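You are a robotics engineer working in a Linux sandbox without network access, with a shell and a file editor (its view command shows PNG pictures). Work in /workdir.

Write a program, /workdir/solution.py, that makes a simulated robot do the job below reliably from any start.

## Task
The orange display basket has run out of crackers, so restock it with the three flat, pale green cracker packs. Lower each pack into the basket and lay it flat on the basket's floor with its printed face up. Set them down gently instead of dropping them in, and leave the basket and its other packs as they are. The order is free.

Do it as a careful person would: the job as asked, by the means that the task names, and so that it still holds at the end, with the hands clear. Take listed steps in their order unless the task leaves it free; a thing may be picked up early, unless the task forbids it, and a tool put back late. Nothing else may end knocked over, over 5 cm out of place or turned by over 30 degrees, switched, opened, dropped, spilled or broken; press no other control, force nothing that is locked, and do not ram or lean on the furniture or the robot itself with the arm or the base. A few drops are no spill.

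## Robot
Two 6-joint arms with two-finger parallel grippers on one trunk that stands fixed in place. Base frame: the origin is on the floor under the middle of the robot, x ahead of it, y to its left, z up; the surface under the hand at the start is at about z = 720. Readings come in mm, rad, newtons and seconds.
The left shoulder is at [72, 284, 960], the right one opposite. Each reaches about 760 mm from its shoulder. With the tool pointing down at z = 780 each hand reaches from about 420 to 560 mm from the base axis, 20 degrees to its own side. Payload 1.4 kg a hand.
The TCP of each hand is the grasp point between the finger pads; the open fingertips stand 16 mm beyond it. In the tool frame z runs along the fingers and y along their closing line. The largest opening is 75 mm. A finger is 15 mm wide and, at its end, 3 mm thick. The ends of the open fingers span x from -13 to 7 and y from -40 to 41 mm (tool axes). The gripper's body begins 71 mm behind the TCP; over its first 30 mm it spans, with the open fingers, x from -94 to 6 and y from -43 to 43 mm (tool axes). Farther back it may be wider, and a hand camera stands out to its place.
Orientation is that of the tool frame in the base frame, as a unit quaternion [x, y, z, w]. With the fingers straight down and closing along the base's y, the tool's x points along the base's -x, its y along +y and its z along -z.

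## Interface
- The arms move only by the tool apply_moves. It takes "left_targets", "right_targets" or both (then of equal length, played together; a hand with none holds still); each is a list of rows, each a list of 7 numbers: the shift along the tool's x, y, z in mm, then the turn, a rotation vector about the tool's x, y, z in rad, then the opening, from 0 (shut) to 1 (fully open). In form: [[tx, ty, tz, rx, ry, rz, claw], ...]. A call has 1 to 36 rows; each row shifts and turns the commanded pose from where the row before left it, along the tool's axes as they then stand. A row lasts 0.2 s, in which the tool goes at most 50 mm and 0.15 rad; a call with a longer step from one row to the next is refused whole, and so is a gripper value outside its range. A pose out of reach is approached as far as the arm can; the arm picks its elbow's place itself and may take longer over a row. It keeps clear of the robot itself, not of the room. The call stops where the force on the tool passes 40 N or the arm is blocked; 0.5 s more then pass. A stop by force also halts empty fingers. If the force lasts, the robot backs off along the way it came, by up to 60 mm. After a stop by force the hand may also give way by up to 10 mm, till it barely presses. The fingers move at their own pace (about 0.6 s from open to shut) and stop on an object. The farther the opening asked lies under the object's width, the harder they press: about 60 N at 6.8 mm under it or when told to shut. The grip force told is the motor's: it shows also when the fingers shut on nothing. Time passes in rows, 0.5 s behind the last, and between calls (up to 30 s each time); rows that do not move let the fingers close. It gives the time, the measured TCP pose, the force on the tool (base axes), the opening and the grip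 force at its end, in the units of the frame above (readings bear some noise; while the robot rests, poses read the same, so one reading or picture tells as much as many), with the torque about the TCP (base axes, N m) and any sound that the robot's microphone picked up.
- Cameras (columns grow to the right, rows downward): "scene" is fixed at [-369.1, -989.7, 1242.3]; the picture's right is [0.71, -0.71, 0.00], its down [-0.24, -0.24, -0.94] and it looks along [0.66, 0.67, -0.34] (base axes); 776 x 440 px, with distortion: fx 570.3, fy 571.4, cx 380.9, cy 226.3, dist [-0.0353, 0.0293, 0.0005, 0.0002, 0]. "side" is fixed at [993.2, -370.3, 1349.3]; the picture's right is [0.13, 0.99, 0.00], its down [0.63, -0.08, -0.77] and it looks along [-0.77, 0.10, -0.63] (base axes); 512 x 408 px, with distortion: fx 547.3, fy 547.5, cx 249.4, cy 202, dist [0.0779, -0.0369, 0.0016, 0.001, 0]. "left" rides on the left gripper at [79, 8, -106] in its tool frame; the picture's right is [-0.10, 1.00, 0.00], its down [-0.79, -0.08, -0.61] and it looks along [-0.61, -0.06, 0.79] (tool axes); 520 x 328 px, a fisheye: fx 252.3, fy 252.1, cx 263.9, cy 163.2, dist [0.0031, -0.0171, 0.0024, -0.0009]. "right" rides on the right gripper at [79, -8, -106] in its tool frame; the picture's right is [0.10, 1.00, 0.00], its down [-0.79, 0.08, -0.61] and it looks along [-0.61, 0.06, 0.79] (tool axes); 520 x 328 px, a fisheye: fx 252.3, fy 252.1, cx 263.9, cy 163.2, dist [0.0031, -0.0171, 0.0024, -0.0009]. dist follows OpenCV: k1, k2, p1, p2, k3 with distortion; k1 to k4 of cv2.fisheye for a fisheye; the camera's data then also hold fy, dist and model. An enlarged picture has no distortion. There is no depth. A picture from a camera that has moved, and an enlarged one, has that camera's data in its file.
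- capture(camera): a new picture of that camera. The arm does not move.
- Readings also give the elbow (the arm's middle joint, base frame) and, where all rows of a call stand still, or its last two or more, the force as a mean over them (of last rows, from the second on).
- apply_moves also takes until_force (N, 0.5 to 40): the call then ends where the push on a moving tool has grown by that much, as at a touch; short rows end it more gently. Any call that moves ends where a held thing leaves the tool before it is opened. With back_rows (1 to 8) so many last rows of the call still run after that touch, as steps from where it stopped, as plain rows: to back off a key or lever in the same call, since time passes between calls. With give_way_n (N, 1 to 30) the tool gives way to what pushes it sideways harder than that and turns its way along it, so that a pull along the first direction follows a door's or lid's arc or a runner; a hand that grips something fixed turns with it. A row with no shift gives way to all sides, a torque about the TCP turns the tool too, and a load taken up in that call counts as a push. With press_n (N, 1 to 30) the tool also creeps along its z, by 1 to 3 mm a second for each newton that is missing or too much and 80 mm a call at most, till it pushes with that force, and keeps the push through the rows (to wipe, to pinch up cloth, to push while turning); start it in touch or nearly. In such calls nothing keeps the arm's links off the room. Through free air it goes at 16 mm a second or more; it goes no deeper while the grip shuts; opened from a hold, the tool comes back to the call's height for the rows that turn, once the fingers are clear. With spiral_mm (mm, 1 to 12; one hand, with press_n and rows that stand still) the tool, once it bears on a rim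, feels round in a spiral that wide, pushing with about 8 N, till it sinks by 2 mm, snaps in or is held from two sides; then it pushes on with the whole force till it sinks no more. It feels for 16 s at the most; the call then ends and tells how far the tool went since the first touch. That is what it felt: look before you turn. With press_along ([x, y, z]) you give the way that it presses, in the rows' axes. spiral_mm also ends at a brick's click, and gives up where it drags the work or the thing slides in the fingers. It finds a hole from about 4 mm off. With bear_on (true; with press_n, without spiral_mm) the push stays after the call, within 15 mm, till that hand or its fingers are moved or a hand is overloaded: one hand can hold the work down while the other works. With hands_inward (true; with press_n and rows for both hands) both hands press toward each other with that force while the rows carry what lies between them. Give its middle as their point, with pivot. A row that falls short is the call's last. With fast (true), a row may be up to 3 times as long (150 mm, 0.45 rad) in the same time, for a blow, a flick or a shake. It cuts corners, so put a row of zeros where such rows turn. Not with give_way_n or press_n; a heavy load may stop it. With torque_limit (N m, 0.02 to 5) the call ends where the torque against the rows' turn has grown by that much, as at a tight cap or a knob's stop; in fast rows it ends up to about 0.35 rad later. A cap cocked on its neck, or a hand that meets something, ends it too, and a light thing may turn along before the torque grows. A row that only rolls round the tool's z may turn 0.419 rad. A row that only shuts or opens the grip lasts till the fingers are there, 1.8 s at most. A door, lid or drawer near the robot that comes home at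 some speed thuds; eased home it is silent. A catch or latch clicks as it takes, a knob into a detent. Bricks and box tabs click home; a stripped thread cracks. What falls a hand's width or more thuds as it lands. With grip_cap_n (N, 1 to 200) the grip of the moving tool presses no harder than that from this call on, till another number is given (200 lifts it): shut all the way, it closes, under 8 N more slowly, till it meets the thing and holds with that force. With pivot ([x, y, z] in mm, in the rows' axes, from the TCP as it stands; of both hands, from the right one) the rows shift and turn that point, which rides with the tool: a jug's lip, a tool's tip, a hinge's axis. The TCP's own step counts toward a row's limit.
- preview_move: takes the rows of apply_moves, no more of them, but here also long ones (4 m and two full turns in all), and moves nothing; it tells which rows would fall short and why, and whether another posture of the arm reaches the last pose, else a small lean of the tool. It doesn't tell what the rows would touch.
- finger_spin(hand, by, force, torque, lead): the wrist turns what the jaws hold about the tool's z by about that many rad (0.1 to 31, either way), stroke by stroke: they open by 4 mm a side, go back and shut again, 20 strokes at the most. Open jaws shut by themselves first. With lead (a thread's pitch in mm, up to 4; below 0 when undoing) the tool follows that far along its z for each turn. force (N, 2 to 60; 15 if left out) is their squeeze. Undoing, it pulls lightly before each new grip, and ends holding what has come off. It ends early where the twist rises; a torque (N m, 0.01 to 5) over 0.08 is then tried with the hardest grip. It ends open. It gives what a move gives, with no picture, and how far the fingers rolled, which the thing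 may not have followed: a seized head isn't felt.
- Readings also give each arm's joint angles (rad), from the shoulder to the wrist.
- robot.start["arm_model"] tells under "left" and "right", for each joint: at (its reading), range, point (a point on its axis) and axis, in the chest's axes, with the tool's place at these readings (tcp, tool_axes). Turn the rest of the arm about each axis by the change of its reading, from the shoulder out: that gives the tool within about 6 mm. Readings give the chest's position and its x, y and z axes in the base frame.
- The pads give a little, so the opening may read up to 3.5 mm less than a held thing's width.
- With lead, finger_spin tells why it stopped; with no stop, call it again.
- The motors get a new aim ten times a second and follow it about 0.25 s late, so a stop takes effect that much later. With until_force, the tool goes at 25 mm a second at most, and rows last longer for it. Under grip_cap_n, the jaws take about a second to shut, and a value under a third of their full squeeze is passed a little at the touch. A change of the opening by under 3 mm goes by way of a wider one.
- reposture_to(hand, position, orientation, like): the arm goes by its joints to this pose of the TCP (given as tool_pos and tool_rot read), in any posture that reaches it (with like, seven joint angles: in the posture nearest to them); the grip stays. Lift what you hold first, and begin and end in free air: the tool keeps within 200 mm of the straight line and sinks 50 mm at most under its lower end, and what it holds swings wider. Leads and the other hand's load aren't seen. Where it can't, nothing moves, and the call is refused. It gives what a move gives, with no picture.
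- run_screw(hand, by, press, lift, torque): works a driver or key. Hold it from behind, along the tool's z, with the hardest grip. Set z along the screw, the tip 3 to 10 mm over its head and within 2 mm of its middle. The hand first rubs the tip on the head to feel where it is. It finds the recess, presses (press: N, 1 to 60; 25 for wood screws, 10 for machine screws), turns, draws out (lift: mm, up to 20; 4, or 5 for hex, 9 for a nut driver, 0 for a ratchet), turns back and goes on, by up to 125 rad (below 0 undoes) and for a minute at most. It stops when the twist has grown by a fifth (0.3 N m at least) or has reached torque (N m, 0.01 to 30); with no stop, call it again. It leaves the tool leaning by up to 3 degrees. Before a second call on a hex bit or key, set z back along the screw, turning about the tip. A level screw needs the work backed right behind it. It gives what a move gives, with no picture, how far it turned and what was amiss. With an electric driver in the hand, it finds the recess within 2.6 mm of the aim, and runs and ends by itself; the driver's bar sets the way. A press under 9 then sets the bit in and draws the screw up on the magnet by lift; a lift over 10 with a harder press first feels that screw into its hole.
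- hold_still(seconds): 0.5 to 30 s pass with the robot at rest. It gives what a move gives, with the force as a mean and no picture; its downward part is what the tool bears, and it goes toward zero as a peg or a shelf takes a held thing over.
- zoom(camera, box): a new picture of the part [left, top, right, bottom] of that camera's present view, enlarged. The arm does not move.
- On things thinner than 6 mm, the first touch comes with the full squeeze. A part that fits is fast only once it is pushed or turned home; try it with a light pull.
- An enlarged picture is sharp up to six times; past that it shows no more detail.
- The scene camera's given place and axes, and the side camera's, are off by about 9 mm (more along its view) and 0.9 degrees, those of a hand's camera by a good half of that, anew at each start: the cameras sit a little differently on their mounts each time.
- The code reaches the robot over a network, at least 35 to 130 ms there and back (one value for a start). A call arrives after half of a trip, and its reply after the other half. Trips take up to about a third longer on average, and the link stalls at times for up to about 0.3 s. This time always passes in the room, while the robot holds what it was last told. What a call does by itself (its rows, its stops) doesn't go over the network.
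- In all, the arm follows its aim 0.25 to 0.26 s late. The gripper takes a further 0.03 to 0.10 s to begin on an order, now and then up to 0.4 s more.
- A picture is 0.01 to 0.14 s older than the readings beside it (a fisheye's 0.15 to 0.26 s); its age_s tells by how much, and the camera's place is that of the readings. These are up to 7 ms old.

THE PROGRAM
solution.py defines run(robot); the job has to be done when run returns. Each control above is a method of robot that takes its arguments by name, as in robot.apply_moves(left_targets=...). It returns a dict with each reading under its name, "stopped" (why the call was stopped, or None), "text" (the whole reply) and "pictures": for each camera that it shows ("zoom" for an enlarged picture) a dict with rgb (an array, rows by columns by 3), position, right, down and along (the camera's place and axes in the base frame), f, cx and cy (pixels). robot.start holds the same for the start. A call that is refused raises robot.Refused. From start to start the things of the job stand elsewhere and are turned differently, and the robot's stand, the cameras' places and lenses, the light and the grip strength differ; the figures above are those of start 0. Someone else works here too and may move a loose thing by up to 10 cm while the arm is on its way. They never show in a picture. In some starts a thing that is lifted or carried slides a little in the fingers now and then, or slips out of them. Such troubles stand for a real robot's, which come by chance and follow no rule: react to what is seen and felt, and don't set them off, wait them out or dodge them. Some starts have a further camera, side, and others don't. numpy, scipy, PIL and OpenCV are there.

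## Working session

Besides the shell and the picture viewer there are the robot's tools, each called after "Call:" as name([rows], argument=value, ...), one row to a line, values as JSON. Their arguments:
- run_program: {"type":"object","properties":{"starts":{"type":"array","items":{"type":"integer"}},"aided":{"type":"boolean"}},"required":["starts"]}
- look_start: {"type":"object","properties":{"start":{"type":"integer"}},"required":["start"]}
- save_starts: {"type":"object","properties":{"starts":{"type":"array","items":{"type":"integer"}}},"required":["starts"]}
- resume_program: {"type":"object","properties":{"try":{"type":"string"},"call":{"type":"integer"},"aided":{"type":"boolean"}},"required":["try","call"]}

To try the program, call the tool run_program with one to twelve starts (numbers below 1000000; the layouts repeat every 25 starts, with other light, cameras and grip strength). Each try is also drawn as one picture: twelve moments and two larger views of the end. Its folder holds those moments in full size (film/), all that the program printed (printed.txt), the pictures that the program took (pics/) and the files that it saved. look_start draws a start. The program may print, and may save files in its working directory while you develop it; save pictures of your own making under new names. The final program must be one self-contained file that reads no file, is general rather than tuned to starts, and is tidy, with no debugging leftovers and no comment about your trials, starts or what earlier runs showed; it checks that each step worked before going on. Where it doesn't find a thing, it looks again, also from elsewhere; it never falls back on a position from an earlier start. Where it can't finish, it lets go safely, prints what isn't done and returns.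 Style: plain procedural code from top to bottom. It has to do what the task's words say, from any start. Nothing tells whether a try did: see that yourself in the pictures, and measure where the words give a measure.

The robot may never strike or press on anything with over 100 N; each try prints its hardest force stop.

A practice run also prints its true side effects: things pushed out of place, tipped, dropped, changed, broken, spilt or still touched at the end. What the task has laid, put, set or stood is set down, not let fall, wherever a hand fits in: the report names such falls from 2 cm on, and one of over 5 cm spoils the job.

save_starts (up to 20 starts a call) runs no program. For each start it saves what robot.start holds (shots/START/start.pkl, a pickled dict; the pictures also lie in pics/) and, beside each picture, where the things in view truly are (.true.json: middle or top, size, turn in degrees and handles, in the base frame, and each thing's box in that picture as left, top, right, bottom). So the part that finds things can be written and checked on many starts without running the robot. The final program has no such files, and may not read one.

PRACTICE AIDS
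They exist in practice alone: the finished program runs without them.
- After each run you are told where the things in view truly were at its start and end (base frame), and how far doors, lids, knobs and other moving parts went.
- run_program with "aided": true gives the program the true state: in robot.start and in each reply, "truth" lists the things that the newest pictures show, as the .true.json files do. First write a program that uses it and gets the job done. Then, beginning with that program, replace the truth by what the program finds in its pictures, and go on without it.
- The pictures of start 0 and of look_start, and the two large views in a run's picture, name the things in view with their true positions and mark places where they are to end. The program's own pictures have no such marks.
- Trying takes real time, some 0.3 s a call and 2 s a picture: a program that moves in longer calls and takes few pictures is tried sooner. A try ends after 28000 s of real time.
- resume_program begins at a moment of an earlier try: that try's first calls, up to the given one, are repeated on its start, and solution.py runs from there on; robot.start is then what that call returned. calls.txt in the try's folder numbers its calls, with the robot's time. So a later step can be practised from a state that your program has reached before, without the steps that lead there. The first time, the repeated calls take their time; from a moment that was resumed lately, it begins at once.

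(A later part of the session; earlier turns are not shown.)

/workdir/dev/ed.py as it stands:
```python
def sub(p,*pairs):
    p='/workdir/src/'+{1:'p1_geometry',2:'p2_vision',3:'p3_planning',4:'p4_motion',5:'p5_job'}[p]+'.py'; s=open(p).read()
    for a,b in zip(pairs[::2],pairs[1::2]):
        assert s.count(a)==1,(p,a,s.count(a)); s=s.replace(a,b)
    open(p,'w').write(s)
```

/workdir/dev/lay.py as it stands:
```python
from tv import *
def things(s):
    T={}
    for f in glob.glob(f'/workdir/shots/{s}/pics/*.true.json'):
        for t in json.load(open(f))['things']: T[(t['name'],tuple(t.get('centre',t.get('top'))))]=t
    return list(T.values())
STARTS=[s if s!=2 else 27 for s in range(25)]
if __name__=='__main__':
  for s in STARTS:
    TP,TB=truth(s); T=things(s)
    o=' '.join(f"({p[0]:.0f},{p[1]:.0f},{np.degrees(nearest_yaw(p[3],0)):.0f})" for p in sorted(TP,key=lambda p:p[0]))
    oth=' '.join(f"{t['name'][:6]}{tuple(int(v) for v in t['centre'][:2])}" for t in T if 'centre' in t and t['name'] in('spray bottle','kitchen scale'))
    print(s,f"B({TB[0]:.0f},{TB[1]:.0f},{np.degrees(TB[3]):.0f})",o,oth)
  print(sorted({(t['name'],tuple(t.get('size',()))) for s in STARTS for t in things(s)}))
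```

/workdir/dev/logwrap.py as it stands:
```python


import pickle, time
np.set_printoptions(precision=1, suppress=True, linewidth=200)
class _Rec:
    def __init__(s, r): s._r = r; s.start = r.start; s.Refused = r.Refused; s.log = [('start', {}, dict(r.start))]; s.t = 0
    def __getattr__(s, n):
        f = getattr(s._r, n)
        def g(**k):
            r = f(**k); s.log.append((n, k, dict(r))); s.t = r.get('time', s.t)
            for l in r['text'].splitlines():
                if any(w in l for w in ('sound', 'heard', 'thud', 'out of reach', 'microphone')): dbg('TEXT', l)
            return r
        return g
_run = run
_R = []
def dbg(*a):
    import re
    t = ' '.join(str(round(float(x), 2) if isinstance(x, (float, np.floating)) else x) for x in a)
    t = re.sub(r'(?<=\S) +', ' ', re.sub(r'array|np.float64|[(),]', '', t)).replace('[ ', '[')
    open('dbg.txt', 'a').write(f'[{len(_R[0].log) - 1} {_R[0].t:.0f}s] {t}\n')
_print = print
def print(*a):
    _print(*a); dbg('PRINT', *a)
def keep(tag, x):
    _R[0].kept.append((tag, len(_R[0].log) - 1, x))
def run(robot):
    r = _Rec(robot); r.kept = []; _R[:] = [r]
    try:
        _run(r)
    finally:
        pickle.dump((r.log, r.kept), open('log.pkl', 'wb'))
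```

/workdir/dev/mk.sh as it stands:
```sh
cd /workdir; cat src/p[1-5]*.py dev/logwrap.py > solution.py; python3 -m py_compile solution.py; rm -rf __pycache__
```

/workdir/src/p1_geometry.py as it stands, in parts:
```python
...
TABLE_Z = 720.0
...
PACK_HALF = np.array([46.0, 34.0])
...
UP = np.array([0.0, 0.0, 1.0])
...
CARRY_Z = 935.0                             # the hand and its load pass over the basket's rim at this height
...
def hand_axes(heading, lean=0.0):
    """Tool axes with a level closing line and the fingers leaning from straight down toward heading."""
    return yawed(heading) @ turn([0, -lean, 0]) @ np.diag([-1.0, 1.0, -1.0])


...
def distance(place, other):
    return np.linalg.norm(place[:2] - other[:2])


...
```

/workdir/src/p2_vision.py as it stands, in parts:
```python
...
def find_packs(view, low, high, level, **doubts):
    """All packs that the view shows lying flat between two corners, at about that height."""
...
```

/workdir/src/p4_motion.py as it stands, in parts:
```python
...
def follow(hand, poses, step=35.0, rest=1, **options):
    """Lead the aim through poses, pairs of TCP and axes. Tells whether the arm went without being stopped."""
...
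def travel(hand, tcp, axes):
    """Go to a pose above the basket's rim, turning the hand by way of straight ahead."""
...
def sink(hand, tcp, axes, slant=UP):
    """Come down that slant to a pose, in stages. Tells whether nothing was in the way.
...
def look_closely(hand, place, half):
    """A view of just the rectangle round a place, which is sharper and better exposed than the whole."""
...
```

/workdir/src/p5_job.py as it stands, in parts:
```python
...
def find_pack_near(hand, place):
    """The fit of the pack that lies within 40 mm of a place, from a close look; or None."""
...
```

```bash
cd /workdir && grep -A22 'step.*666' runs/024_start161/dbg.txt | grep -v ' td ' | cut -c1-150 | head -24; cd dev; python3 t2.py 024_start148 138-148 | tail -12; python3 - <<'E'
import glob,re,numpy as np
num=lambda t:[float(x) for x in re.findall(r'-?\d+\.\d*',t)]
R=[]
for f in sorted(glob.glob('../runs/0[12]*/dbg.txt')):
    if int(f.split('/')[2][:3])<16: continue
    p=None
    for l in open(f):
        if '] step {' in l: p=num(l[l.index('{'):])[:2]; n=0
        if ']   home' in l and p:
            n+=1
            if 'None' not in l and n==2: x=num(l[l.index('[',2):])[:2]; R.append((np.hypot(p[0]-x[0],p[1]-x[1]),p[0],f.split('/')[2]))
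for lo,hi in((300,420),(420,500),(500,580),(580,750)):
    r=sorted([(round(d),s) for d,x,s in R if lo<=x<hi],reverse=True); print(lo,len(r),np.median([a for a,_ in r]),r[:6])
E
```

```text
138 1 [588.5 -94.2 749.2] [0.5 0.3 5.3] [22.8 64.9 59.7 28.3 99.7 18.3] [-0.1 -0.7  0.1  0.2 -0.3 -0. ] [-5.7 -1.4  2.1]
139 1 [589.2 -94.3 745.7] [1.7 0.5 8.3] [22.7 65.4 59.5 28.  99.7 18.2] [-0.1 -1.2  0.4 -0.1 -0.3 -0. ] [-3.2 -0.3  2.3]
140 1 [589.2 -94.3 742.2] [ 3.9  1.6 10.8] [22.7 65.8 59.6 27.5 99.7 18.2] [-0.1 -1.3  0.3 -0.3 -0.3 -0. ] [-7.1 -2.5  2.8]
141 1 [589.2 -94.3 738.7] [ 5.8  2.6 14.1] [22.7 66.2 59.6 27.1 99.7 18.2] [-0.1 -1.5  0.2 -0.5 -0.3 -0. ] [-4.8 -2.5  3.3]
142 1 [589.2 -94.3 735.2] [ 8.2  3.7 17. ] [22.7 66.6 59.7 26.6 99.7 18.2] [-0.1 -1.7  0.  -0.7 -0.3  0. ] [-6.7 -3.4  5.1]
143 1 [589.2 -94.3 739.2] [ 8.3  3.7 13.5] [22.7 66.2 59.6 27.1 99.7 18.2] [-0.1 -1.2  0.1 -1.2 -0.3 -0. ] [-5.8 -3.   3.3]
144 2 [589.2 -94.3 739.2] [ 9.8  4.3 15. ] [22.7 66.2 59.6 27.1 99.7 18.2] [-0.1 -1.4 -0.  -1.4 -0.3 -0. ] [ 0.7  0.5 -0.4]
145 5 [594.8 -92.  761.2] [-2.7 -1.5 -4.8] [22.7 65.6 55.4 31.9 99.7 18.2] [-0.1 -3.1  8.2 -7.8 -0.3  0. ] [-4.  -2.2 -0.5]
146 1 [599.6 -89.5 768.2] [-0.6 -0.5  3.1] [22.8 66.7 51.5 34.6 99.7 18.3] [-0.2 -4.3  9.1 -8.1 -0.3  0. ] [-10.1  -5.3   0.8]
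147 9 [581.1 -97.3 935. ] [-6.5 -4.1 -5.5] [22.8 57.9 30.2 64.7 99.7 18.3] [ -0.2  -9.8  20.5 -13.5  -0.4  -0. ] [5.1 2.4 1.4]
148 0 [ 574.6 -101.4  929.5] [ 0.  -0.4 -0.2] [22.5 48.  50.8 51.3 99.4 18.3] [-0.1  0.   0.   0.  -0.1 -0.1] [ 0.6  1.1 -0.7]

300 29 7.0 [(13, '020_start19'), (13, '017_start5'), (12, '020_start27'), (11, '022_start123'), (11, '021_start19'), (11, '021_start123')]
420 52 9.0 [(45, '020_start19'), (21, '021_start114'), (21, '017_start14'), (20, '022_start114'), (19, '023_start114'), (18, '021_start139')]
500 72 7.5 [(26, '020_start17'), (24, '020_start19'), (24, '017_start14'), (21, '024_start150'), (20, '017_start9'), (19, '022_start114')]
580 58 9.0 [(35, '024_start157'), (35, '024_start157'), (35, '024_start157'), (35, '024_start157'), (35, '024_start157'), (35, '024_start157')]
```

```bash
cd /workdir && grep -A24 "step.*slide" runs/024_start161/dbg.txt | grep -v ' td \| sink ' | cut -c1-150 | tail -22; cd dev; python3 - <<'E'
from ed import sub
sub(5,'''    """Places of the packs outside the basket, nearest first. Looks from elsewhere while some are missing."""
''','''    """Places of the packs outside the basket, nearest first. Looks from elsewhere while some are missing."""
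''','''    keep('table', packs)
    return np.reshape(sorted([*fit["place"][:2], TABLE_Z, fit["place"][3]] for fit in packs), (-1, 4))
''','''    keep('table', packs)
    places = [truer_place(hand, fit["place"]) for fit in packs]
    hand["sighted"] = []
    return np.reshape(sorted([*place[:2], TABLE_Z, place[3]] for place in places), (-1, 4))


def truer_place(hand, place):
    """A place seen from afar is off by the hand's unknown slant: give it as seen from close by."""
    for sighting in hand["sighted"]:
        if distance(sighting, place) < 60:
            return sighting
    lean = np.interp(place[0], [400, 700], [0.1, 0.45])
    travel(hand, np.array([place[0] - 300 * lean, place[1] - 20, CARRY_Z]), hand_axes(0, lean))
    fit = find_pack_near(hand, place, 55)
    dbg('  truer', place[:3], fit and (fit['place'][:3], round(float(fit['matched']), 2)))
    return fit["place"] if fit and fit["matched"] > 0.8 else place
''','''def find_pack_near(hand, place):
    """The fit of the pack that lies within 40 mm of a place, from a close look; or None."""
    fits = find_packs(look_closely(hand, place, PACK_HALF + 35), place - 120, place + 120, place[2])
    for fit in fits:
        if distance(fit["place"], place) < 40:
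''','''def find_pack_near(hand, place, reach=40):
    """The fit of the pack that lies within reach of a place, from a close look; or None."""
    fits = find_packs(look_closely(hand, place, PACK_HALF + reach - 5), place - 80 - reach, place + 80 + reach, place[2])
    for fit in fits:
        if distance(fit["place"], place) < reach:
''','''        if not sink(hand, tcp + slant * height, axes, slant):
            return None
        fit = find_pack_near(hand, fit["place"])
''','''        came = sink(hand, tcp + slant * height, axes, slant)
        fit = find_pack_near(hand, fit["place"])
''','''        if not fit or distance(fit["place"], place) > 30 or abs(fit["place"][3] - place[3]) > 0.3:
            return None
''','''        if not (came and fit and distance(fit["place"], place) < 25 and abs(fit["place"][3] - place[3]) < 0.3):
            hand["sighted"] = [fit["place"]] if fit and fit["matched"] > 0.8 else []
            return None
''','or None if it is gone."""','or None if it isn\'t as planned."""')
sub(4,'''"aim_known": True,
''','''"aim_known": True,
''','"held": [],','"held": [], "sighted": [],',
'''        if not follow(hand, [(hand["aim"] + drift - 3.5 * UP, axes)], rest=0):
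            return False
''','''        went = follow(hand, [(hand["aim"] + drift - 3.5 * UP, axes)], rest=0)
''','''        if bearing and len(heights) > 3 and np.ptp(heights[-4:]) < 2.6:
''','''        if not went or (bearing and len(heights) > 3 and np.ptp(heights[-4:]) < 2.6):
''')
sub(1,'''(0.65, -10), (0.65, -18), (0.65, -25),
               (0.65, -33), (0.7, -25), (0.7, -33)]''','''(0.65, -10), (0.65, -18), (0.65, -25),
               (0.7, -18), (0.7, -25), (0.7, -33)]''')
E
sh mk.sh
```

```text
[116 124s]     up [-7. 5.8 2.5]
[117 125s]     up [-5.7 0.5 8.4]
[118 126s]     up [-3.1 -0.7 15.7]
[124 133s]   table [453.4 -410.6 720.7] 1.0 [447.2 -409.6 716.4] [1. -4.3] 1.0 0.86
[125 133s]   table [671. -379.9 720.9] 0.99 [666.5 -384.5 717.9] [0.2 -2.6] 0.99 0.88
[125 133s] step {'pack': [447.2 -409.6 720. 0.4] 'slot': [562.8 -72.6 726. 7.9 0.5 10.3]} [11.3 14.2 6. ]
--
[195 206s] step {'pack': [665.8 -383.8 720. 1.2] 'slide': 0.16 0.7 [-10. -0. 11.] [-135. -45. 0.]} False
[200 213s]   home 100 [668.3 -380.7 727.2] [68.7] [0.5 -4. ] 0.97 [86.2 3.8 -92.9]
[203 215s]   home 48 [671. -380.8 729.8] [69.1] [0.5 -3.4] 0.94 [45.5 -3.9 -45.2]
[205 216s]   home 20 [671.2 -394.9 732.1] [-17.3] [4.4 0.7] 0.91 [8.7 -11. -21.3]
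[210 222s]   table [669.8 -380.9 721.4] 1.0 [665.5 -384.4 718.4] [0.2 -2.7] 0.99 0.88
[210 222s] step {'pack': [665.5 -384.4 720. 1.2] 'slide': 0.16 0.7 [-10. -0. 11.] [-135. -45. 0.]} False
[215 229s]   home 100 [668.7 -380.6 727.5] [68.8] [0.4 -3.9] 0.97 [87.8 2.3 -93. ]
[218 232s]   home 48 [669.9 -381.1 729.9] [68.8] [0.4 -3.5] 0.96 [40.2 -1.1 -46. ]
[220 233s]   home 20 [670. -380.9 730.5] [69.] [0.4 -3.1] 0.93 [14.5 2.1 -24. ]
[230 244s]     slide [-120.7 -48.9 3.1] [21.7 -2.5 14.3]
[231 245s]     up [-13.1 6.8 1.8]
[232 246s]     up [-3.9 1. 10.9]
[233 247s]     up [-5. 1.7 11.9]
[239 253s]   table [533.8 -417.6 719.6] 1.0 [534.3 -416.2 718. ] [-1.9 -2.6] 1.0 0.89
[239 253s] step {'pack': [534.3 -416.2 720. 1.1] 'slot': [478.7 -147.1 726. 4.7 0.3 18.5]} [84.5 -70.8 6. ]
```

Call:
run_program(starts=[157,164,167,169,173,179,180,186,187,190])

```text
start 157: the program ran to its end; ended at 329 s after 313 calls; force stops 0; side effects: none; picture: runs/025_start157/film.png
truly, at the start (base frame, mm): cracker pack middle [448.0, -363.0, 725.0], turned 0.0 degrees; orange display basket top [528.0, -82.0, 726.0], turned -174.0 degrees; cracker pack middle [524.0, -514.0, 725.0], turned -14.0 degrees; cracker pack middle [676.0, -361.0, 725.0], turned 21.0 degrees; display basket middle [529.0, -87.0, 802.0], turned -174.0 degrees; tea biscuit pack middle [565.0, 34.0, 759.0], turned -174.0 degrees; crisp bag middle [455.0, 209.0, 741.0], turned -89.0 degrees; sandwich biscuit pack middle [618.0, 9.0, 753.0], turned -175.0 degrees; sandwich biscuit pack middle [621.0, 25.0, 753.0], turned -175.0 degrees; sandwich biscuit pack middle [632.0, -21.0, 753.0], turned -175.0 degrees; sandwich biscuit pack middle [633.0, -5.0, 753.0], turned -175.0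 degrees; sandwich biscuit pack middle [634.0, -52.0, 753.0], turned -175.0 degrees; sandwich biscuit pack middle [636.0, -36.0, 753.0], turned -175.0 degrees; sandwich biscuit pack middle [636.0, -67.0, 753.0], turned -175.0 degrees; sandwich biscuit pack middle [641.0, -82.0, 753.0], turned -175.0 degrees; sandwich biscuit pack middle [643.0, -98.0, 753.0], turned -175.0 degrees
truly, at the end (base frame, mm): cracker pack middle [421.0, -36.0, 731.0], turned 96.0 degrees; orange display basket top [528.0, -82.0, 726.0], turned -174.0 degrees; cracker pack middle [418.0, -147.0, 731.0], turned -84.0 degrees; cracker pack middle [503.0, -148.0, 731.0], turned -84.0 degrees; crisp bag middle [417.0, 358.0, 741.0], turned 3.0 degrees; crisp bag middle [455.0, 209.0, 741.0], turned -89.0 degrees; tea biscuit pack middle [565.0, 34.0, 759.0], turned -174.0 degrees
truly, parts that move: spray bottle trigger turns from 0 (shut) to 20 (open) degrees: -0 at the start, -0 to -0 on the way, -0 at the end; kitchen scale tare button slides from 0 (shut) to 2 (open) mm: -0 at the start, -0 to -0 on the way, -0 at the end
All three cracker packs lie on the basket's floor.

start 164: the program ran to its end; ended at 345 s after 308 calls; force stops 0; side effects: none; picture: runs/025_start164/film.png
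truly, at the start (base frame, mm): cracker pack middle [455.0, -516.0, 725.0], turned 111.0 degrees; orange display basket top [535.0, -79.0, 726.0], turned 177.0 degrees; cracker pack middle [440.0, -369.0, 725.0], turned 30.0 degrees; cracker pack middle [708.0, -364.0, 725.0], turned 108.0 degrees; display basket middle [535.0, -84.0, 802.0], turned 177.0 degrees; crisp bag middle [455.0, 209.0, 741.0], turned -89.0 degrees; tea biscuit pack middle [589.0, 31.0, 759.0], turned 177.0 degrees; basket lid middle [11.0, -496.0, 605.0], turned to 180.0 degrees (shut 0.0, open 180.0); sandwich biscuit pack middle [637.0, -2.0, 753.0], turned 176.0 degrees; sandwich biscuit pack middle [642.0, 13.0, 753.0], turned 176.0 degrees; sandwich biscuit pack middle [644.0, -65.0, 753.0], turned 176.0 degrees; sandwich biscuit pack middle [647.0, -34.0, 753.0], turned 176.0 degrees; sandwich biscuit pack middle [643.0, -80.0, 753.0], turned 176.0 degrees; sandwich biscuit pack middle [649.0, -49.0, 753.0], turned 176.0 degrees; sandwich biscuit pack middle [650.0, -18.0, 753.0], turned 176.0 degrees; sandwich biscuit pack middle [646.0, -96.0, 753.0], turned 176.0 degrees
truly, at the end (base frame, mm): cracker pack middle [501.0, -34.0, 731.0], turned -92.0 degrees; orange display basket top [535.0, -78.0, 726.0], turned 177.0 degrees; cracker pack middle [415.0, -46.0, 731.0], turned 88.0 degrees; cracker pack middle [498.0, -141.0, 731.0], turned 178.0 degrees; crisp bag middle [417.0, 358.0, 741.0], turned 3.0 degrees; crisp bag middle [455.0, 209.0, 741.0], turned -89.0 degrees; tea biscuit pack middle [589.0, 31.0, 759.0], turned 177.0 degrees
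truly, parts that move: basket lid turns from 0 (shut) to 180 (open) degrees: 180 at the start, 180 to 180 on the way, 180 at the end; spray bottle trigger turns from 0 (shut) to 20 (open) degrees: -0 at the start, -0 to -0 on the way, -0 at the end; kitchen scale tare button slides from 0 (shut) to 2 (open) mm: -0 at the start, -0 to -0 on the way, -0 at the end
All three cracker packs lie on the basket's floor.

start 167: the program ran to its end; ended at 293 s after 270 calls; force stops 0; side effects: none; picture: runs/025_start167/film.png
truly, at the start (base frame, mm): cracker pack middle [349.0, -437.0, 725.0], turned -174.0 degrees; orange display basket top [449.0, -70.0, 726.0], turned -90.0 degrees; cracker pack middle [469.0, -366.0, 725.0], turned 75.0 degrees; cracker pack middle [523.0, -508.0, 725.0], turned -47.0 degrees; tea biscuit pack middle [338.0, -22.0, 759.0], turned -90.0 degrees; sandwich biscuit pack middle [353.0, 33.0, 753.0], turned -92.0 degrees; tea biscuit pack middle [313.0, 74.0, 759.0], turned -90.0 degrees; sandwich biscuit pack middle [369.0, 28.0, 753.0], turned -91.0 degrees; tea biscuit pack middle [325.0, 74.0, 759.0], turned -90.0 degrees; tea biscuit pack middle [337.0, 74.0, 759.0], turned -90.0 degrees; sandwich biscuit pack middle [384.0, 42.0, 753.0], turned -92.0 degrees; sandwich biscuit pack middle [400.0, 40.0, 753.0], turned -91.0 degrees; sandwich biscuit pack middle [415.0, 42.0, 753.0], turned -91.0 degrees; display basket middle [455.0, -70.0, 802.0], turned -90.0 degrees; sandwich biscuit pack middle [431.0, 38.0, 753.0], turned -91.0 degrees; sandwich biscuit pack middle [447.0, 38.0, 753.0], turned -91.0 degrees
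truly, at the end (base frame, mm): cracker pack middle [505.0, -181.0, 731.0], turned 180.0 degrees; orange display basket top [449.0, -70.0, 726.0], turned -90.0 degrees; cracker pack middle [397.0, -179.0, 731.0], turned 0.0 degrees; cracker pack middle [467.0, -90.0, 731.0], turned 0.0 degrees; crisp bag middle [367.0, 358.0, 741.0], turned 3.0 degrees; crisp bag middle [405.0, 209.0, 741.0], turned -89.0 degrees; tea biscuit pack middle [313.0, 74.0, 759.0], turned -90.0 degrees; tea biscuit pack middle [325.0, 74.0, 759.0], turned -90.0 degrees; tea biscuit pack middle [337.0, 74.0, 759.0], turned -90.0 degrees; sandwich biscuit pack middle [384.0, 42.0, 753.0], turned -92.0 degrees; sandwich biscuit pack middle [353.0, 33.0, 753.0], turned -92.0 degrees; sandwich biscuit pack middle [400.0, 40.0, 753.0], turned -91.0 degrees; sandwich biscuit pack middle [369.0, 28.0, 753.0], turned -91.0 degrees; sandwich biscuit pack middle [415.0, 42.0, 753.0], turned -91.0 degrees; sandwich biscuit pack middle [431.0, 38.0, 753.0], turned -91.0 degrees; sandwich biscuit pack middle [447.0, 38.0, 753.0], turned -91.0 degrees
truly, parts that move: spray bottle trigger turns from 0 (shut) to 20 (open) degrees: -0 at the start, -0 to -0 on the way, -0 at the end; kitchen scale tare button slides from 0 (shut) to 2 (open) mm: -0 at the start, -0 to -0 on the way, -0 at the end
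All three cracker packs lie on the basket's floor.

start 169: the program ran to its end; ended at 484 s after 460 calls; force stops 0; side effects: none; picture: runs/025_start169/film.png
truly, at the start (base frame, mm): cracker pack middle [358.0, -519.0, 725.0], turned 102.0 degrees; orange display basket top [494.0, -100.0, 726.0], turned 1.0 degrees; cracker pack middle [453.0, -375.0, 725.0], turned -148.0 degrees; cracker pack middle [496.0, -495.0, 725.0], turned 97.0 degrees; sandwich biscuit pack middle [383.0, -41.0, 753.0], turned -1.0 degrees; sandwich biscuit pack middle [385.0, -26.0, 753.0], turned -1.0 degrees; sandwich biscuit pack middle [384.0, -57.0, 753.0], turned -1.0 degrees; sandwich biscuit pack middle [381.0, -72.0, 753.0], turned -1.0 degrees; sandwich biscuit pack middle [387.0, -10.0, 753.0], turned -1.0 degrees; sandwich biscuit pack middle [384.0, 6.0, 753.0], turned -1.0 degrees; sandwich biscuit pack middle [382.0, -88.0, 753.0], turned -1.0 degrees; sandwich biscuit pack middle [386.0, -104.0, 753.0], turned -1.0 degrees; sandwich biscuit pack middle [386.0, -119.0, 753.0], turned -1.0 degrees; sandwich biscuit pack middle [383.0, -135.0, 753.0], turned -1.0 degrees; sandwich biscuit pack middle [385.0, -150.0, 753.0], turned -1.0 degrees; sandwich biscuit pack middle [383.0, -166.0, 753.0], turned -1.0 degrees
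truly, at the end (base frame, mm): cracker pack middle [621.0, -71.0, 731.0], turned -178.0 degrees; orange display basket top [494.0, -100.0, 726.0], turned 1.0 degrees; cracker pack middle [551.0, -177.0, 731.0], turned -89.0 degrees; cracker pack middle [521.0, -62.0, 731.0], turned -89.0 degrees; crisp bag middle [367.0, 358.0, 741.0], turned 3.0 degrees; crisp bag middle [405.0, 209.0, 741.0], turned -89.0 degrees; tea biscuit pack middle [352.0, -237.0, 759.0], turned 1.0 degrees; tea biscuit pack middle [351.0, -225.0, 759.0], turned 1.0 degrees; tea biscuit pack middle [352.0, -214.0, 759.0], turned 1.0 degrees; sandwich biscuit pack middle [392.0, -197.0, 753.0], turned -1.0 degrees; tea biscuit pack middle [447.0, -212.0, 759.0], turned 1.0 degrees; sandwich biscuit pack middle [397.0, -182.0, 753.0], turned -1.0 degrees; sandwich biscuit pack middle [383.0, -166.0, 753.0], turned -1.0 degrees; sandwich biscuit pack middle [385.0, -150.0, 753.0], turned -1.0 degrees; sandwich biscuit pack middle [384.0, 6.0, 753.0], turned -1.0 degrees; sandwich biscuit pack middle [383.0, -135.0, 753.0], turned -1.0 degrees
truly, parts that move: spray bottle trigger turns from 0 (shut) to 20 (open) degrees: -0 at the start, -0 to -0 on the way, -0 at the end
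The pack can't be laid as planned, so it goes back to where it was.
The pack can't be laid as planned, so it goes back to where it was.
All three cracker packs lie on the basket's floor.

start 173: the program ran to its end; ended at 311 s after 290 calls; force stops 0; side effects: none; picture: runs/025_start173/film.png
truly, at the start (base frame, mm): cracker pack middle [407.0, -477.0, 725.0], turned -112.0 degrees; orange display basket top [474.0, -111.0, 726.0], turned 2.0 degrees; cracker pack middle [516.0, -487.0, 725.0], turned 70.0 degrees; cracker pack middle [707.0, -399.0, 725.0], turned 93.0 degrees; sandwich biscuit pack middle [362.0, -8.0, 753.0], turned 0.0 degrees; sandwich biscuit pack middle [365.0, -24.0, 753.0], turned 0.0 degrees; sandwich biscuit pack middle [364.0, -39.0, 753.0], turned 0.0 degrees; sandwich biscuit pack middle [362.0, -55.0, 753.0], turned 0.0 degrees; sandwich biscuit pack middle [363.0, -71.0, 753.0], turned 0.0 degrees; sandwich biscuit pack middle [361.0, -86.0, 753.0], turned 1.0 degrees; sandwich biscuit pack middle [362.0, -102.0, 753.0], turned 1.0 degrees; sandwich biscuit pack middle [366.0, -117.0, 753.0], turned 1.0 degrees; sandwich biscuit pack middle [367.0, -133.0, 753.0], turned 1.0 degrees; tea biscuit pack middle [335.0, -252.0, 759.0], turned 2.0 degrees; sandwich biscuit pack middle [364.0, -149.0, 753.0], turned 1.0 degrees; tea biscuit pack middle [334.0, -240.0, 759.0], turned 2.0 degrees
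truly, at the end (base frame, mm): cracker pack middle [601.0, -33.0, 731.0], turned -178.0 degrees; orange display basket top [474.0, -111.0, 726.0], turned 2.0 degrees; cracker pack middle [496.0, -41.0, 731.0], turned 2.0 degrees; cracker pack middle [567.0, -175.0, 731.0], turned 2.0 degrees; crisp bag middle [417.0, 358.0, 741.0], turned 3.0 degrees; tea biscuit pack middle [335.0, -252.0, 759.0], turned 2.0 degrees; crisp bag middle [455.0, 209.0, 741.0], turned -89.0 degrees; tea biscuit pack middle [334.0, -240.0, 759.0], turned 2.0 degrees; tea biscuit pack middle [334.0, -228.0, 759.0], turned 2.0 degrees; sandwich biscuit pack middle [375.0, -211.0, 753.0], turned 0.0 degrees; tea biscuit pack middle [430.0, -224.0, 759.0], turned 2.0 degrees; sandwich biscuit pack middle [379.0, -195.0, 753.0], turned 1.0 degrees; sandwich biscuit pack middle [365.0, -180.0, 753.0], turned 0.0 degrees; sandwich biscuit pack middle [366.0, -164.0, 753.0], turned 1.0 degrees; sandwich biscuit pack middle [364.0, -149.0, 753.0], turned 1.0 degrees; sandwich biscuit pack middle [367.0, -133.0, 753.0], turned 1.0 degrees
truly, parts that move: spray bottle trigger turns from 0 (shut) to 20 (open) degrees: -0 at the start, -0 to -0 on the way, -0 at the end; kitchen scale tare button slides from 0 (shut) to 2 (open) mm: -0 at the start, -0 to -0 on the way, -0 at the end
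All three cracker packs lie on the basket's floor.

start 179: the program ran to its end; ended at 356 s after 326 calls; force stops 0; side effects: none; picture: runs/025_start179/film.png
truly, at the start (base frame, mm): cracker pack middle [450.0, -456.0, 725.0], turned -1.0 degrees; orange display basket top [521.0, -103.0, 726.0], turned 171.0 degrees; cracker pack middle [560.0, -390.0, 725.0], turned -90.0 degrees; cracker pack middle [659.0, -407.0, 725.0], turned -10.0 degrees; display basket middle [520.0, -108.0, 802.0], turned 171.0 degrees; tea biscuit pack middle [585.0, 0.0, 759.0], turned 171.0 degrees; crisp bag middle [505.0, 209.0, 741.0], turned -89.0 degrees; sandwich biscuit pack middle [630.0, -37.0, 753.0], turned 170.0 degrees; sandwich biscuit pack middle [637.0, -22.0, 753.0], turned 170.0 degrees; sandwich biscuit pack middle [631.0, -100.0, 753.0], turned 170.0 degrees; sandwich biscuit pack middle [637.0, -70.0, 753.0], turned 170.0 degrees; sandwich biscuit pack middle [628.0, -116.0, 753.0], turned 170.0 degrees; sandwich biscuit pack middle [641.0, -55.0, 753.0], turned 170.0 degrees; sandwich biscuit pack middle [637.0, -85.0, 753.0], turned 170.0 degrees; sandwich biscuit pack middle [629.0, -132.0, 753.0], turned 170.0 degrees; sandwich biscuit pack middle [613.0, -224.0, 753.0], turned 170.0 degrees
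truly, at the end (base frame, mm): cracker pack middle [498.0, -64.0, 731.0], turned 81.0 degrees; orange display basket top [521.0, -103.0, 726.0], turned 171.0 degrees; cracker pack middle [423.0, -41.0, 731.0], turned -99.0 degrees; cracker pack middle [477.0, -164.0, 731.0], turned -8.0 degrees; crisp bag middle [467.0, 358.0, 741.0], turned 3.0 degrees; crisp bag middle [505.0, 209.0, 741.0], turned -89.0 degrees; sandwich biscuit pack middle [613.0, -224.0, 753.0], turned 170.0 degrees; display basket middle [520.0, -108.0, 802.0], turned 171.0 degrees; sandwich biscuit pack middle [612.0, -208.0, 753.0], turned 170.0 degrees; sandwich biscuit pack middle [616.0, -193.0, 753.0], turned 170.0 degrees
truly, parts that move: basket lid turns from 0 (shut) to 180 (open) degrees: 180 at the start, 180 to 180 on the way, 180 at the end; spray bottle trigger turns from 0 (shut) to 20 (open) degrees: -0 at the start, -0 to -0 on the way, -0 at the end; kitchen scale tare button slides from 0 (shut) to 2 (open) mm: -0 at the start, -0 to -0 on the way, -0 at the end
All three cracker packs lie on the basket's floor.

start 180: the program ran to its end; ended at 666 s after 503 calls; force stops 0; side effects: sandwich was pushed out of place; basket was pushed out of place; picture: runs/025_start180/film.png
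truly, at the start (base frame, mm): cracker pack middle [362.0, -484.0, 725.0], turned -3.0 degrees; orange display basket top [449.0, -70.0, 726.0], turned -90.0 degrees; cracker pack middle [476.0, -375.0, 725.0], turned -91.0 degrees; cracker pack middle [606.0, -375.0, 725.0], turned -96.0 degrees; tea biscuit pack middle [338.0, -22.0, 759.0], turned -90.0 degrees; tea biscuit pack middle [313.0, 74.0, 759.0], turned -90.0 degrees; tea biscuit pack middle [325.0, 74.0, 759.0], turned -90.0 degrees; tea biscuit pack middle [337.0, 74.0, 759.0], turned -90.0 degrees; sandwich biscuit pack middle [353.0, 33.0, 753.0], turned -92.0 degrees; sandwich biscuit pack middle [369.0, 28.0, 753.0], turned -91.0 degrees; sandwich biscuit pack middle [384.0, 42.0, 753.0], turned -92.0 degrees; sandwich biscuit pack middle [400.0, 40.0, 753.0], turned -91.0 degrees; sandwich biscuit pack middle [415.0, 42.0, 753.0], turned -91.0 degrees; sandwich biscuit pack middle [431.0, 38.0, 753.0], turned -91.0 degrees; sandwich biscuit pack middle [447.0, 38.0, 753.0], turned -91.0 degrees; sandwich biscuit pack middle [462.0, 42.0, 753.0], turned -91.0 degrees
truly, at the end (base frame, mm): cracker pack middle [381.0, -84.0, 731.0], turned -14.0 degrees; orange display basket top [411.0, -135.0, 726.0], turned -104.0 degrees; cracker pack middle [487.0, -112.0, 731.0], turned 164.0 degrees; cracker pack middle [671.0, -302.0, 725.0], turned -99.0 degrees; crisp bag middle [367.0, 358.0, 741.0], turned 3.0 degrees; crisp bag middle [405.0, 209.0, 741.0], turned -89.0 degrees; tea biscuit pack middle [314.0, 36.0, 759.0], turned -105.0 degrees; tea biscuit pack middle [338.0, 35.0, 759.0], turned -105.0 degrees; tea biscuit pack middle [325.0, 33.0, 759.0], turned -105.0 degrees; sandwich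 biscuit pack middle [352.0, 17.0, 753.0], turned -107.0 degrees; sandwich biscuit pack middle [367.0, 13.0, 753.0], turned -106.0 degrees; display basket middle [417.0, -136.0, 802.0], turned -104.0 degrees; sandwich biscuit pack middle [382.0, 10.0, 753.0], turned -106.0 degrees; sandwich biscuit pack middle [397.0, 6.0, 753.0], turned -106.0 degrees; sandwich biscuit pack middle [413.0, 2.0, 753.0], turned -106.0 degrees; sandwich biscuit pack middle [428.0, -2.0, 753.0], turned -105.0 degrees
truly, parts that move: spray bottle trigger turns from 0 (shut) to 20 (open) degrees: -0 at the start, -0 to -0 on the way, -0 at the end; kitchen scale tare button slides from 0 (shut) to 2 (open) mm: -0 at the start, -0 to -0 on the way, -0 at the end
Not done: 1 of the packs can't be found.

start 186: the program ran to its end; ended at 375 s after 339 calls; force stops 0; side effects: none; picture: runs/025_start186/film.png
truly, at the start (base frame, mm): cracker pack middle [449.0, -371.0, 725.0], turned -160.0 degrees; orange display basket top [549.0, -70.0, 726.0], turned -90.0 degrees; cracker pack middle [560.0, -390.0, 725.0], turned -90.0 degrees; cracker pack middle [659.0, -377.0, 725.0], turned -114.0 degrees; tea biscuit pack middle [438.0, -22.0, 759.0], turned -90.0 degrees; tea biscuit pack middle [413.0, 74.0, 759.0], turned -90.0 degrees; tea biscuit pack middle [425.0, 74.0, 759.0], turned -90.0 degrees; tea biscuit pack middle [437.0, 74.0, 759.0], turned -90.0 degrees; sandwich biscuit pack middle [453.0, 33.0, 753.0], turned -92.0 degrees; sandwich biscuit pack middle [469.0, 28.0, 753.0], turned -91.0 degrees; sandwich biscuit pack middle [484.0, 42.0, 753.0], turned -92.0 degrees; sandwich biscuit pack middle [500.0, 40.0, 753.0], turned -91.0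 degrees; sandwich biscuit pack middle [515.0, 42.0, 753.0], turned -91.0 degrees; sandwich biscuit pack middle [531.0, 38.0, 753.0], turned -91.0 degrees; sandwich biscuit pack middle [547.0, 38.0, 753.0], turned -91.0 degrees; display basket middle [555.0, -70.0, 802.0], turned -90.0 degrees
truly, at the end (base frame, mm): cracker pack middle [576.0, -183.0, 731.0], turned -180.0 degrees; orange display basket top [549.0, -70.0, 726.0], turned -90.0 degrees; cracker pack middle [487.0, -190.0, 731.0], turned 90.0 degrees; cracker pack middle [587.0, -90.0, 731.0], turned -179.0 degrees; crisp bag middle [467.0, 358.0, 741.0], turned 3.0 degrees; crisp bag middle [505.0, 209.0, 741.0], turned -89.0 degrees; tea biscuit pack middle [413.0, 74.0, 759.0], turned -90.0 degrees; tea biscuit pack middle [425.0, 74.0, 759.0], turned -90.0 degrees; tea biscuit pack middle [437.0, 74.0, 759.0], turned -90.0 degrees; sandwich biscuit pack middle [453.0, 33.0, 753.0], turned -92.0 degrees; sandwich biscuit pack middle [484.0, 42.0, 753.0], turned -92.0 degrees; sandwich biscuit pack middle [469.0, 28.0, 753.0], turned -91.0 degrees; sandwich biscuit pack middle [500.0, 40.0, 753.0], turned -91.0 degrees; sandwich biscuit pack middle [515.0, 42.0, 753.0], turned -91.0 degrees; tea biscuit pack middle [438.0, -22.0, 759.0], turned -90.0 degrees; sandwich biscuit pack middle [531.0, 38.0, 753.0], turned -91.0 degrees
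truly, parts that move: spray bottle trigger turns from 0 (shut) to 20 (open) degrees: -0 at the start, -0 to -0 on the way, -0 at the end; kitchen scale tare button slides from 0 (shut) to 2 (open) mm: -0 at the start, -0 to -0 on the way, -0 at the end
All three cracker packs lie on the basket's floor.

start 187: the program ran to its end; ended at 356 s after 307 calls; force stops 0; side effects: none; picture: runs/025_start187/film.png
truly, at the start (base frame, mm): cracker pack middle [403.0, -505.0, 725.0], turned 114.0 degrees; orange display basket top [526.0, -97.0, 726.0], turned 177.0 degrees; cracker pack middle [540.0, -384.0, 725.0], turned -73.0 degrees; cracker pack middle [655.0, -395.0, 725.0], turned 98.0 degrees; display basket middle [526.0, -103.0, 802.0], turned 177.0 degrees; crisp bag middle [455.0, 209.0, 741.0], turned -89.0 degrees; tea biscuit pack middle [581.0, 11.0, 759.0], turned 177.0 degrees; basket lid middle [11.0, -496.0, 605.0], turned to 180.0 degrees (shut 0.0, open 180.0); sandwich biscuit pack middle [629.0, -23.0, 753.0], turned 175.0 degrees; sandwich biscuit pack middle [635.0, -7.0, 753.0], turned 175.0 degrees; sandwich biscuit pack middle [639.0, -54.0, 753.0], turned 175.0 degrees; sandwich biscuit pack middle [635.0, -85.0, 753.0], turned 175.0 degrees; sandwich biscuit pack middle [642.0, -39.0, 753.0], turned 175.0 degrees; sandwich biscuit pack middle [634.0, -101.0, 753.0], turned 175.0 degrees; sandwich biscuit pack middle [640.0, -70.0, 753.0], turned 175.0 degrees; sandwich biscuit pack middle [637.0, -117.0, 753.0], turned 175.0 degrees
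truly, at the end (base frame, mm): cracker pack middle [504.0, -77.0, 731.0], turned -94.0 degrees; orange display basket top [526.0, -97.0, 726.0], turned 177.0 degrees; cracker pack middle [448.0, -175.0, 731.0], turned -4.0 degrees; cracker pack middle [425.0, -24.0, 731.0], turned -93.0 degrees; crisp bag middle [417.0, 358.0, 741.0], turned 3.0 degrees; crisp bag middle [455.0, 209.0, 741.0], turned -89.0 degrees; display basket middle [526.0, -103.0, 802.0], turned 177.0 degrees
truly, parts that move: basket lid turns from 0 (shut) to 180 (open) degrees: 180 at the start, 180 to 180 on the way, 180 at the end; spray bottle trigger turns from 0 (shut) to 20 (open) degrees: -0 at the start, -0 to -0 on the way, -0 at the end; kitchen scale tare button slides from 0 (shut) to 2 (open) mm: -0 at the start, -0 to -0 on the way, -0 at the end
All three cracker packs lie on the basket's floor.

start 190: the program ran to its end; ended at 351 s after 330 calls; force stops 0; side effects: none; picture: runs/025_start190/film.png
truly, at the start (base frame, mm): cracker pack middle [511.0, -384.0, 725.0], turned -172.0 degrees; orange display basket top [501.0, -92.0, 726.0], turned -174.0 degrees; cracker pack middle [561.0, -505.0, 725.0], turned -134.0 degrees; cracker pack middle [662.0, -380.0, 725.0], turned -171.0 degrees; display basket middle [502.0, -97.0, 802.0], turned -174.0 degrees; tea biscuit pack middle [537.0, 25.0, 759.0], turned -174.0 degrees; crisp bag middle [455.0, 209.0, 741.0], turned -89.0 degrees; sandwich biscuit pack middle [590.0, 0.0, 753.0], turned -175.0 degrees; sandwich biscuit pack middle [593.0, 16.0, 753.0], turned -175.0 degrees; sandwich biscuit pack middle [606.0, -14.0, 753.0], turned -175.0 degrees; sandwich biscuit pack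 middle [605.0, -30.0, 753.0], turned -175.0 degrees; sandwich biscuit pack middle [609.0, -45.0, 753.0], turned -175.0 degrees; sandwich biscuit pack middle [607.0, -61.0, 753.0], turned -175.0 degrees; sandwich biscuit pack middle [608.0, -77.0, 753.0], turned -175.0 degrees; sandwich biscuit pack middle [614.0, -92.0, 753.0], turned -175.0 degrees; sandwich biscuit pack middle [616.0, -107.0, 753.0], turned -175.0 degrees
truly, at the end (base frame, mm): cracker pack middle [399.0, -158.0, 731.0], turned 96.0 degrees; orange display basket top [501.0, -92.0, 726.0], turned -174.0 degrees; cracker pack middle [379.0, -37.0, 731.0], turned -83.0 degrees; cracker pack middle [478.0, -86.0, 731.0], turned -83.0 degrees; crisp bag middle [417.0, 358.0, 741.0], turned 3.0 degrees; crisp bag middle [455.0, 209.0, 741.0], turned -89.0 degrees; tea biscuit pack middle [537.0, 25.0, 759.0], turned -174.0 degrees; display basket middle [502.0, -97.0, 802.0], turned -174.0 degrees
truly, parts that move: spray bottle trigger turns from 0 (shut) to 20 (open) degrees: -0 at the start, -0 to -0 on the way, -0 at the end; kitchen scale tare button slides from 0 (shut) to 2 (open) mm: -0 at the start, -0 to -0 on the way, -0 at the end
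All three cracker packs lie on the basket's floor.
```

```bash
cd /workdir; python3 dev/sm.py 025 | cut -c1-1100
```

```text
025_start157 329s lag9 low-13 | G0.2/20 f(1,-0,1) | S0.65@458 | G0.3/23 f(1,1,2) | S0.65@678 | G0.4/18 f(0,1,3)
025_start164 345s lag7 low-2 | G0.3/19 f(3,3,2) | S0.3@439 | G0.1/18 f(4,3,-0) | S0.7@717 | G0.2/26 272:basket [14.3 -9.6 -3.6] [-0.2] f(-0,0,0)
025_start167 293s lag10 low-11 | G0.2/17 f(4,1,1) | G0.2/15 f(3,2,2) | S0.65@474 | G0.0/23 f(3,0,-0)
025_start169 484s lag9 low-4 rej25 | G0.5/16 f(7,3,9) | G0.3/25 gone113 | G0.3/25 gone128 rej134 | G0.2/23 f(-0,1,3) | S0.3@459 | G0.2/26 280:hold 66.4 [-13.3 4. 7.4] [-1.5] [-2. 7.9] 0.6 280:PRINT The pack can't be laid as planned so it goes back to where it was. f(2,0,-0) | G0.2/26 352:hold 66.4 [-11.6 4.2 7.2] [-1.6] [-2.8 7.2] 0.58 352:PRINT The pack can't be laid as planned so it goes back to where it was. f(2,-0,-0) | G0.0/25 f(2,1,2)
025_start173 311s lag9 low-2 | G0.5/16 gone39 | G0.5/16 f(6,4,11) | G0.1/24 f(3,2,6) | S0.65@717 | G0.2/20 f(6,2,5)
025_start179 356s lag8 low-9 | G0.4/21 | G0.4/21 79:hold 66.4 [-7.8 2.1 4.9] [-0.6] [-0.6 3.9] 0.6 f(4,3,4) | S0.55@568 | G0.4/23 f(6,6,3) | S0.55@658 | G0.2/25 f(4,1,2)
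025_start180 665s lag23 low-17 | G0.1/18 f(2,0,2) | G0.5/17 137:basket None f(10,4,12) | S0.45@615 gone186 | S0.65@690 gone198 | S0.65@691 | S0.65@680 | S0.65@690 gone235 | S0.55@691 | S0.65@685 | S0.65@691 | S0.7@693 | S0.65@716 | S0.7@697 | S0.7@682 gone324 324:STUCK not all packs could be laid in the basket | S0.65@687 | S0.7@702 | S0.7@695 | S0.7@706 | S0.7@679 | S0.65@708 | S0.7@698 | S0.7@744 gone444 460:STUCK 1 of the packs can't be found nosight470 nosight475 486:strays [] unseen -2 501:STUCK 1 of the packs can't be found 503:PRINT Not done: 1 of the packs can't be found.
025_start186 375s lag9 low-5 | S0.65@451 | G0.2/18 f(3,2,6) | S0.3@568 | G0.4/12 f(1,1,3) | S0.65@667 | G0.4/15 f(10,4,7)
025_start187 356s lag9 low-4 | G0.3/19 f(1,1,-0) | S0.65@547 | G0.0/20 f(-1,-0,-0) | S0.7@664 | G0.5/27 269:basket [3. 19.3 -10.7] [3.] [- 273:hold 66.3 [-1.9 -0.3 -1.4] [-0.5] [0.3 1.9] 0.43 f(0,1,0)
025_start190 350s lag8 low-4 | G0.4/23 | G0.5/21 f(-0,1,-1) | S0.3@549 | G0.3/23 f(-1,-1,2) | S0.55@670 | G0.3/13 f(-1,-0,-0)
```

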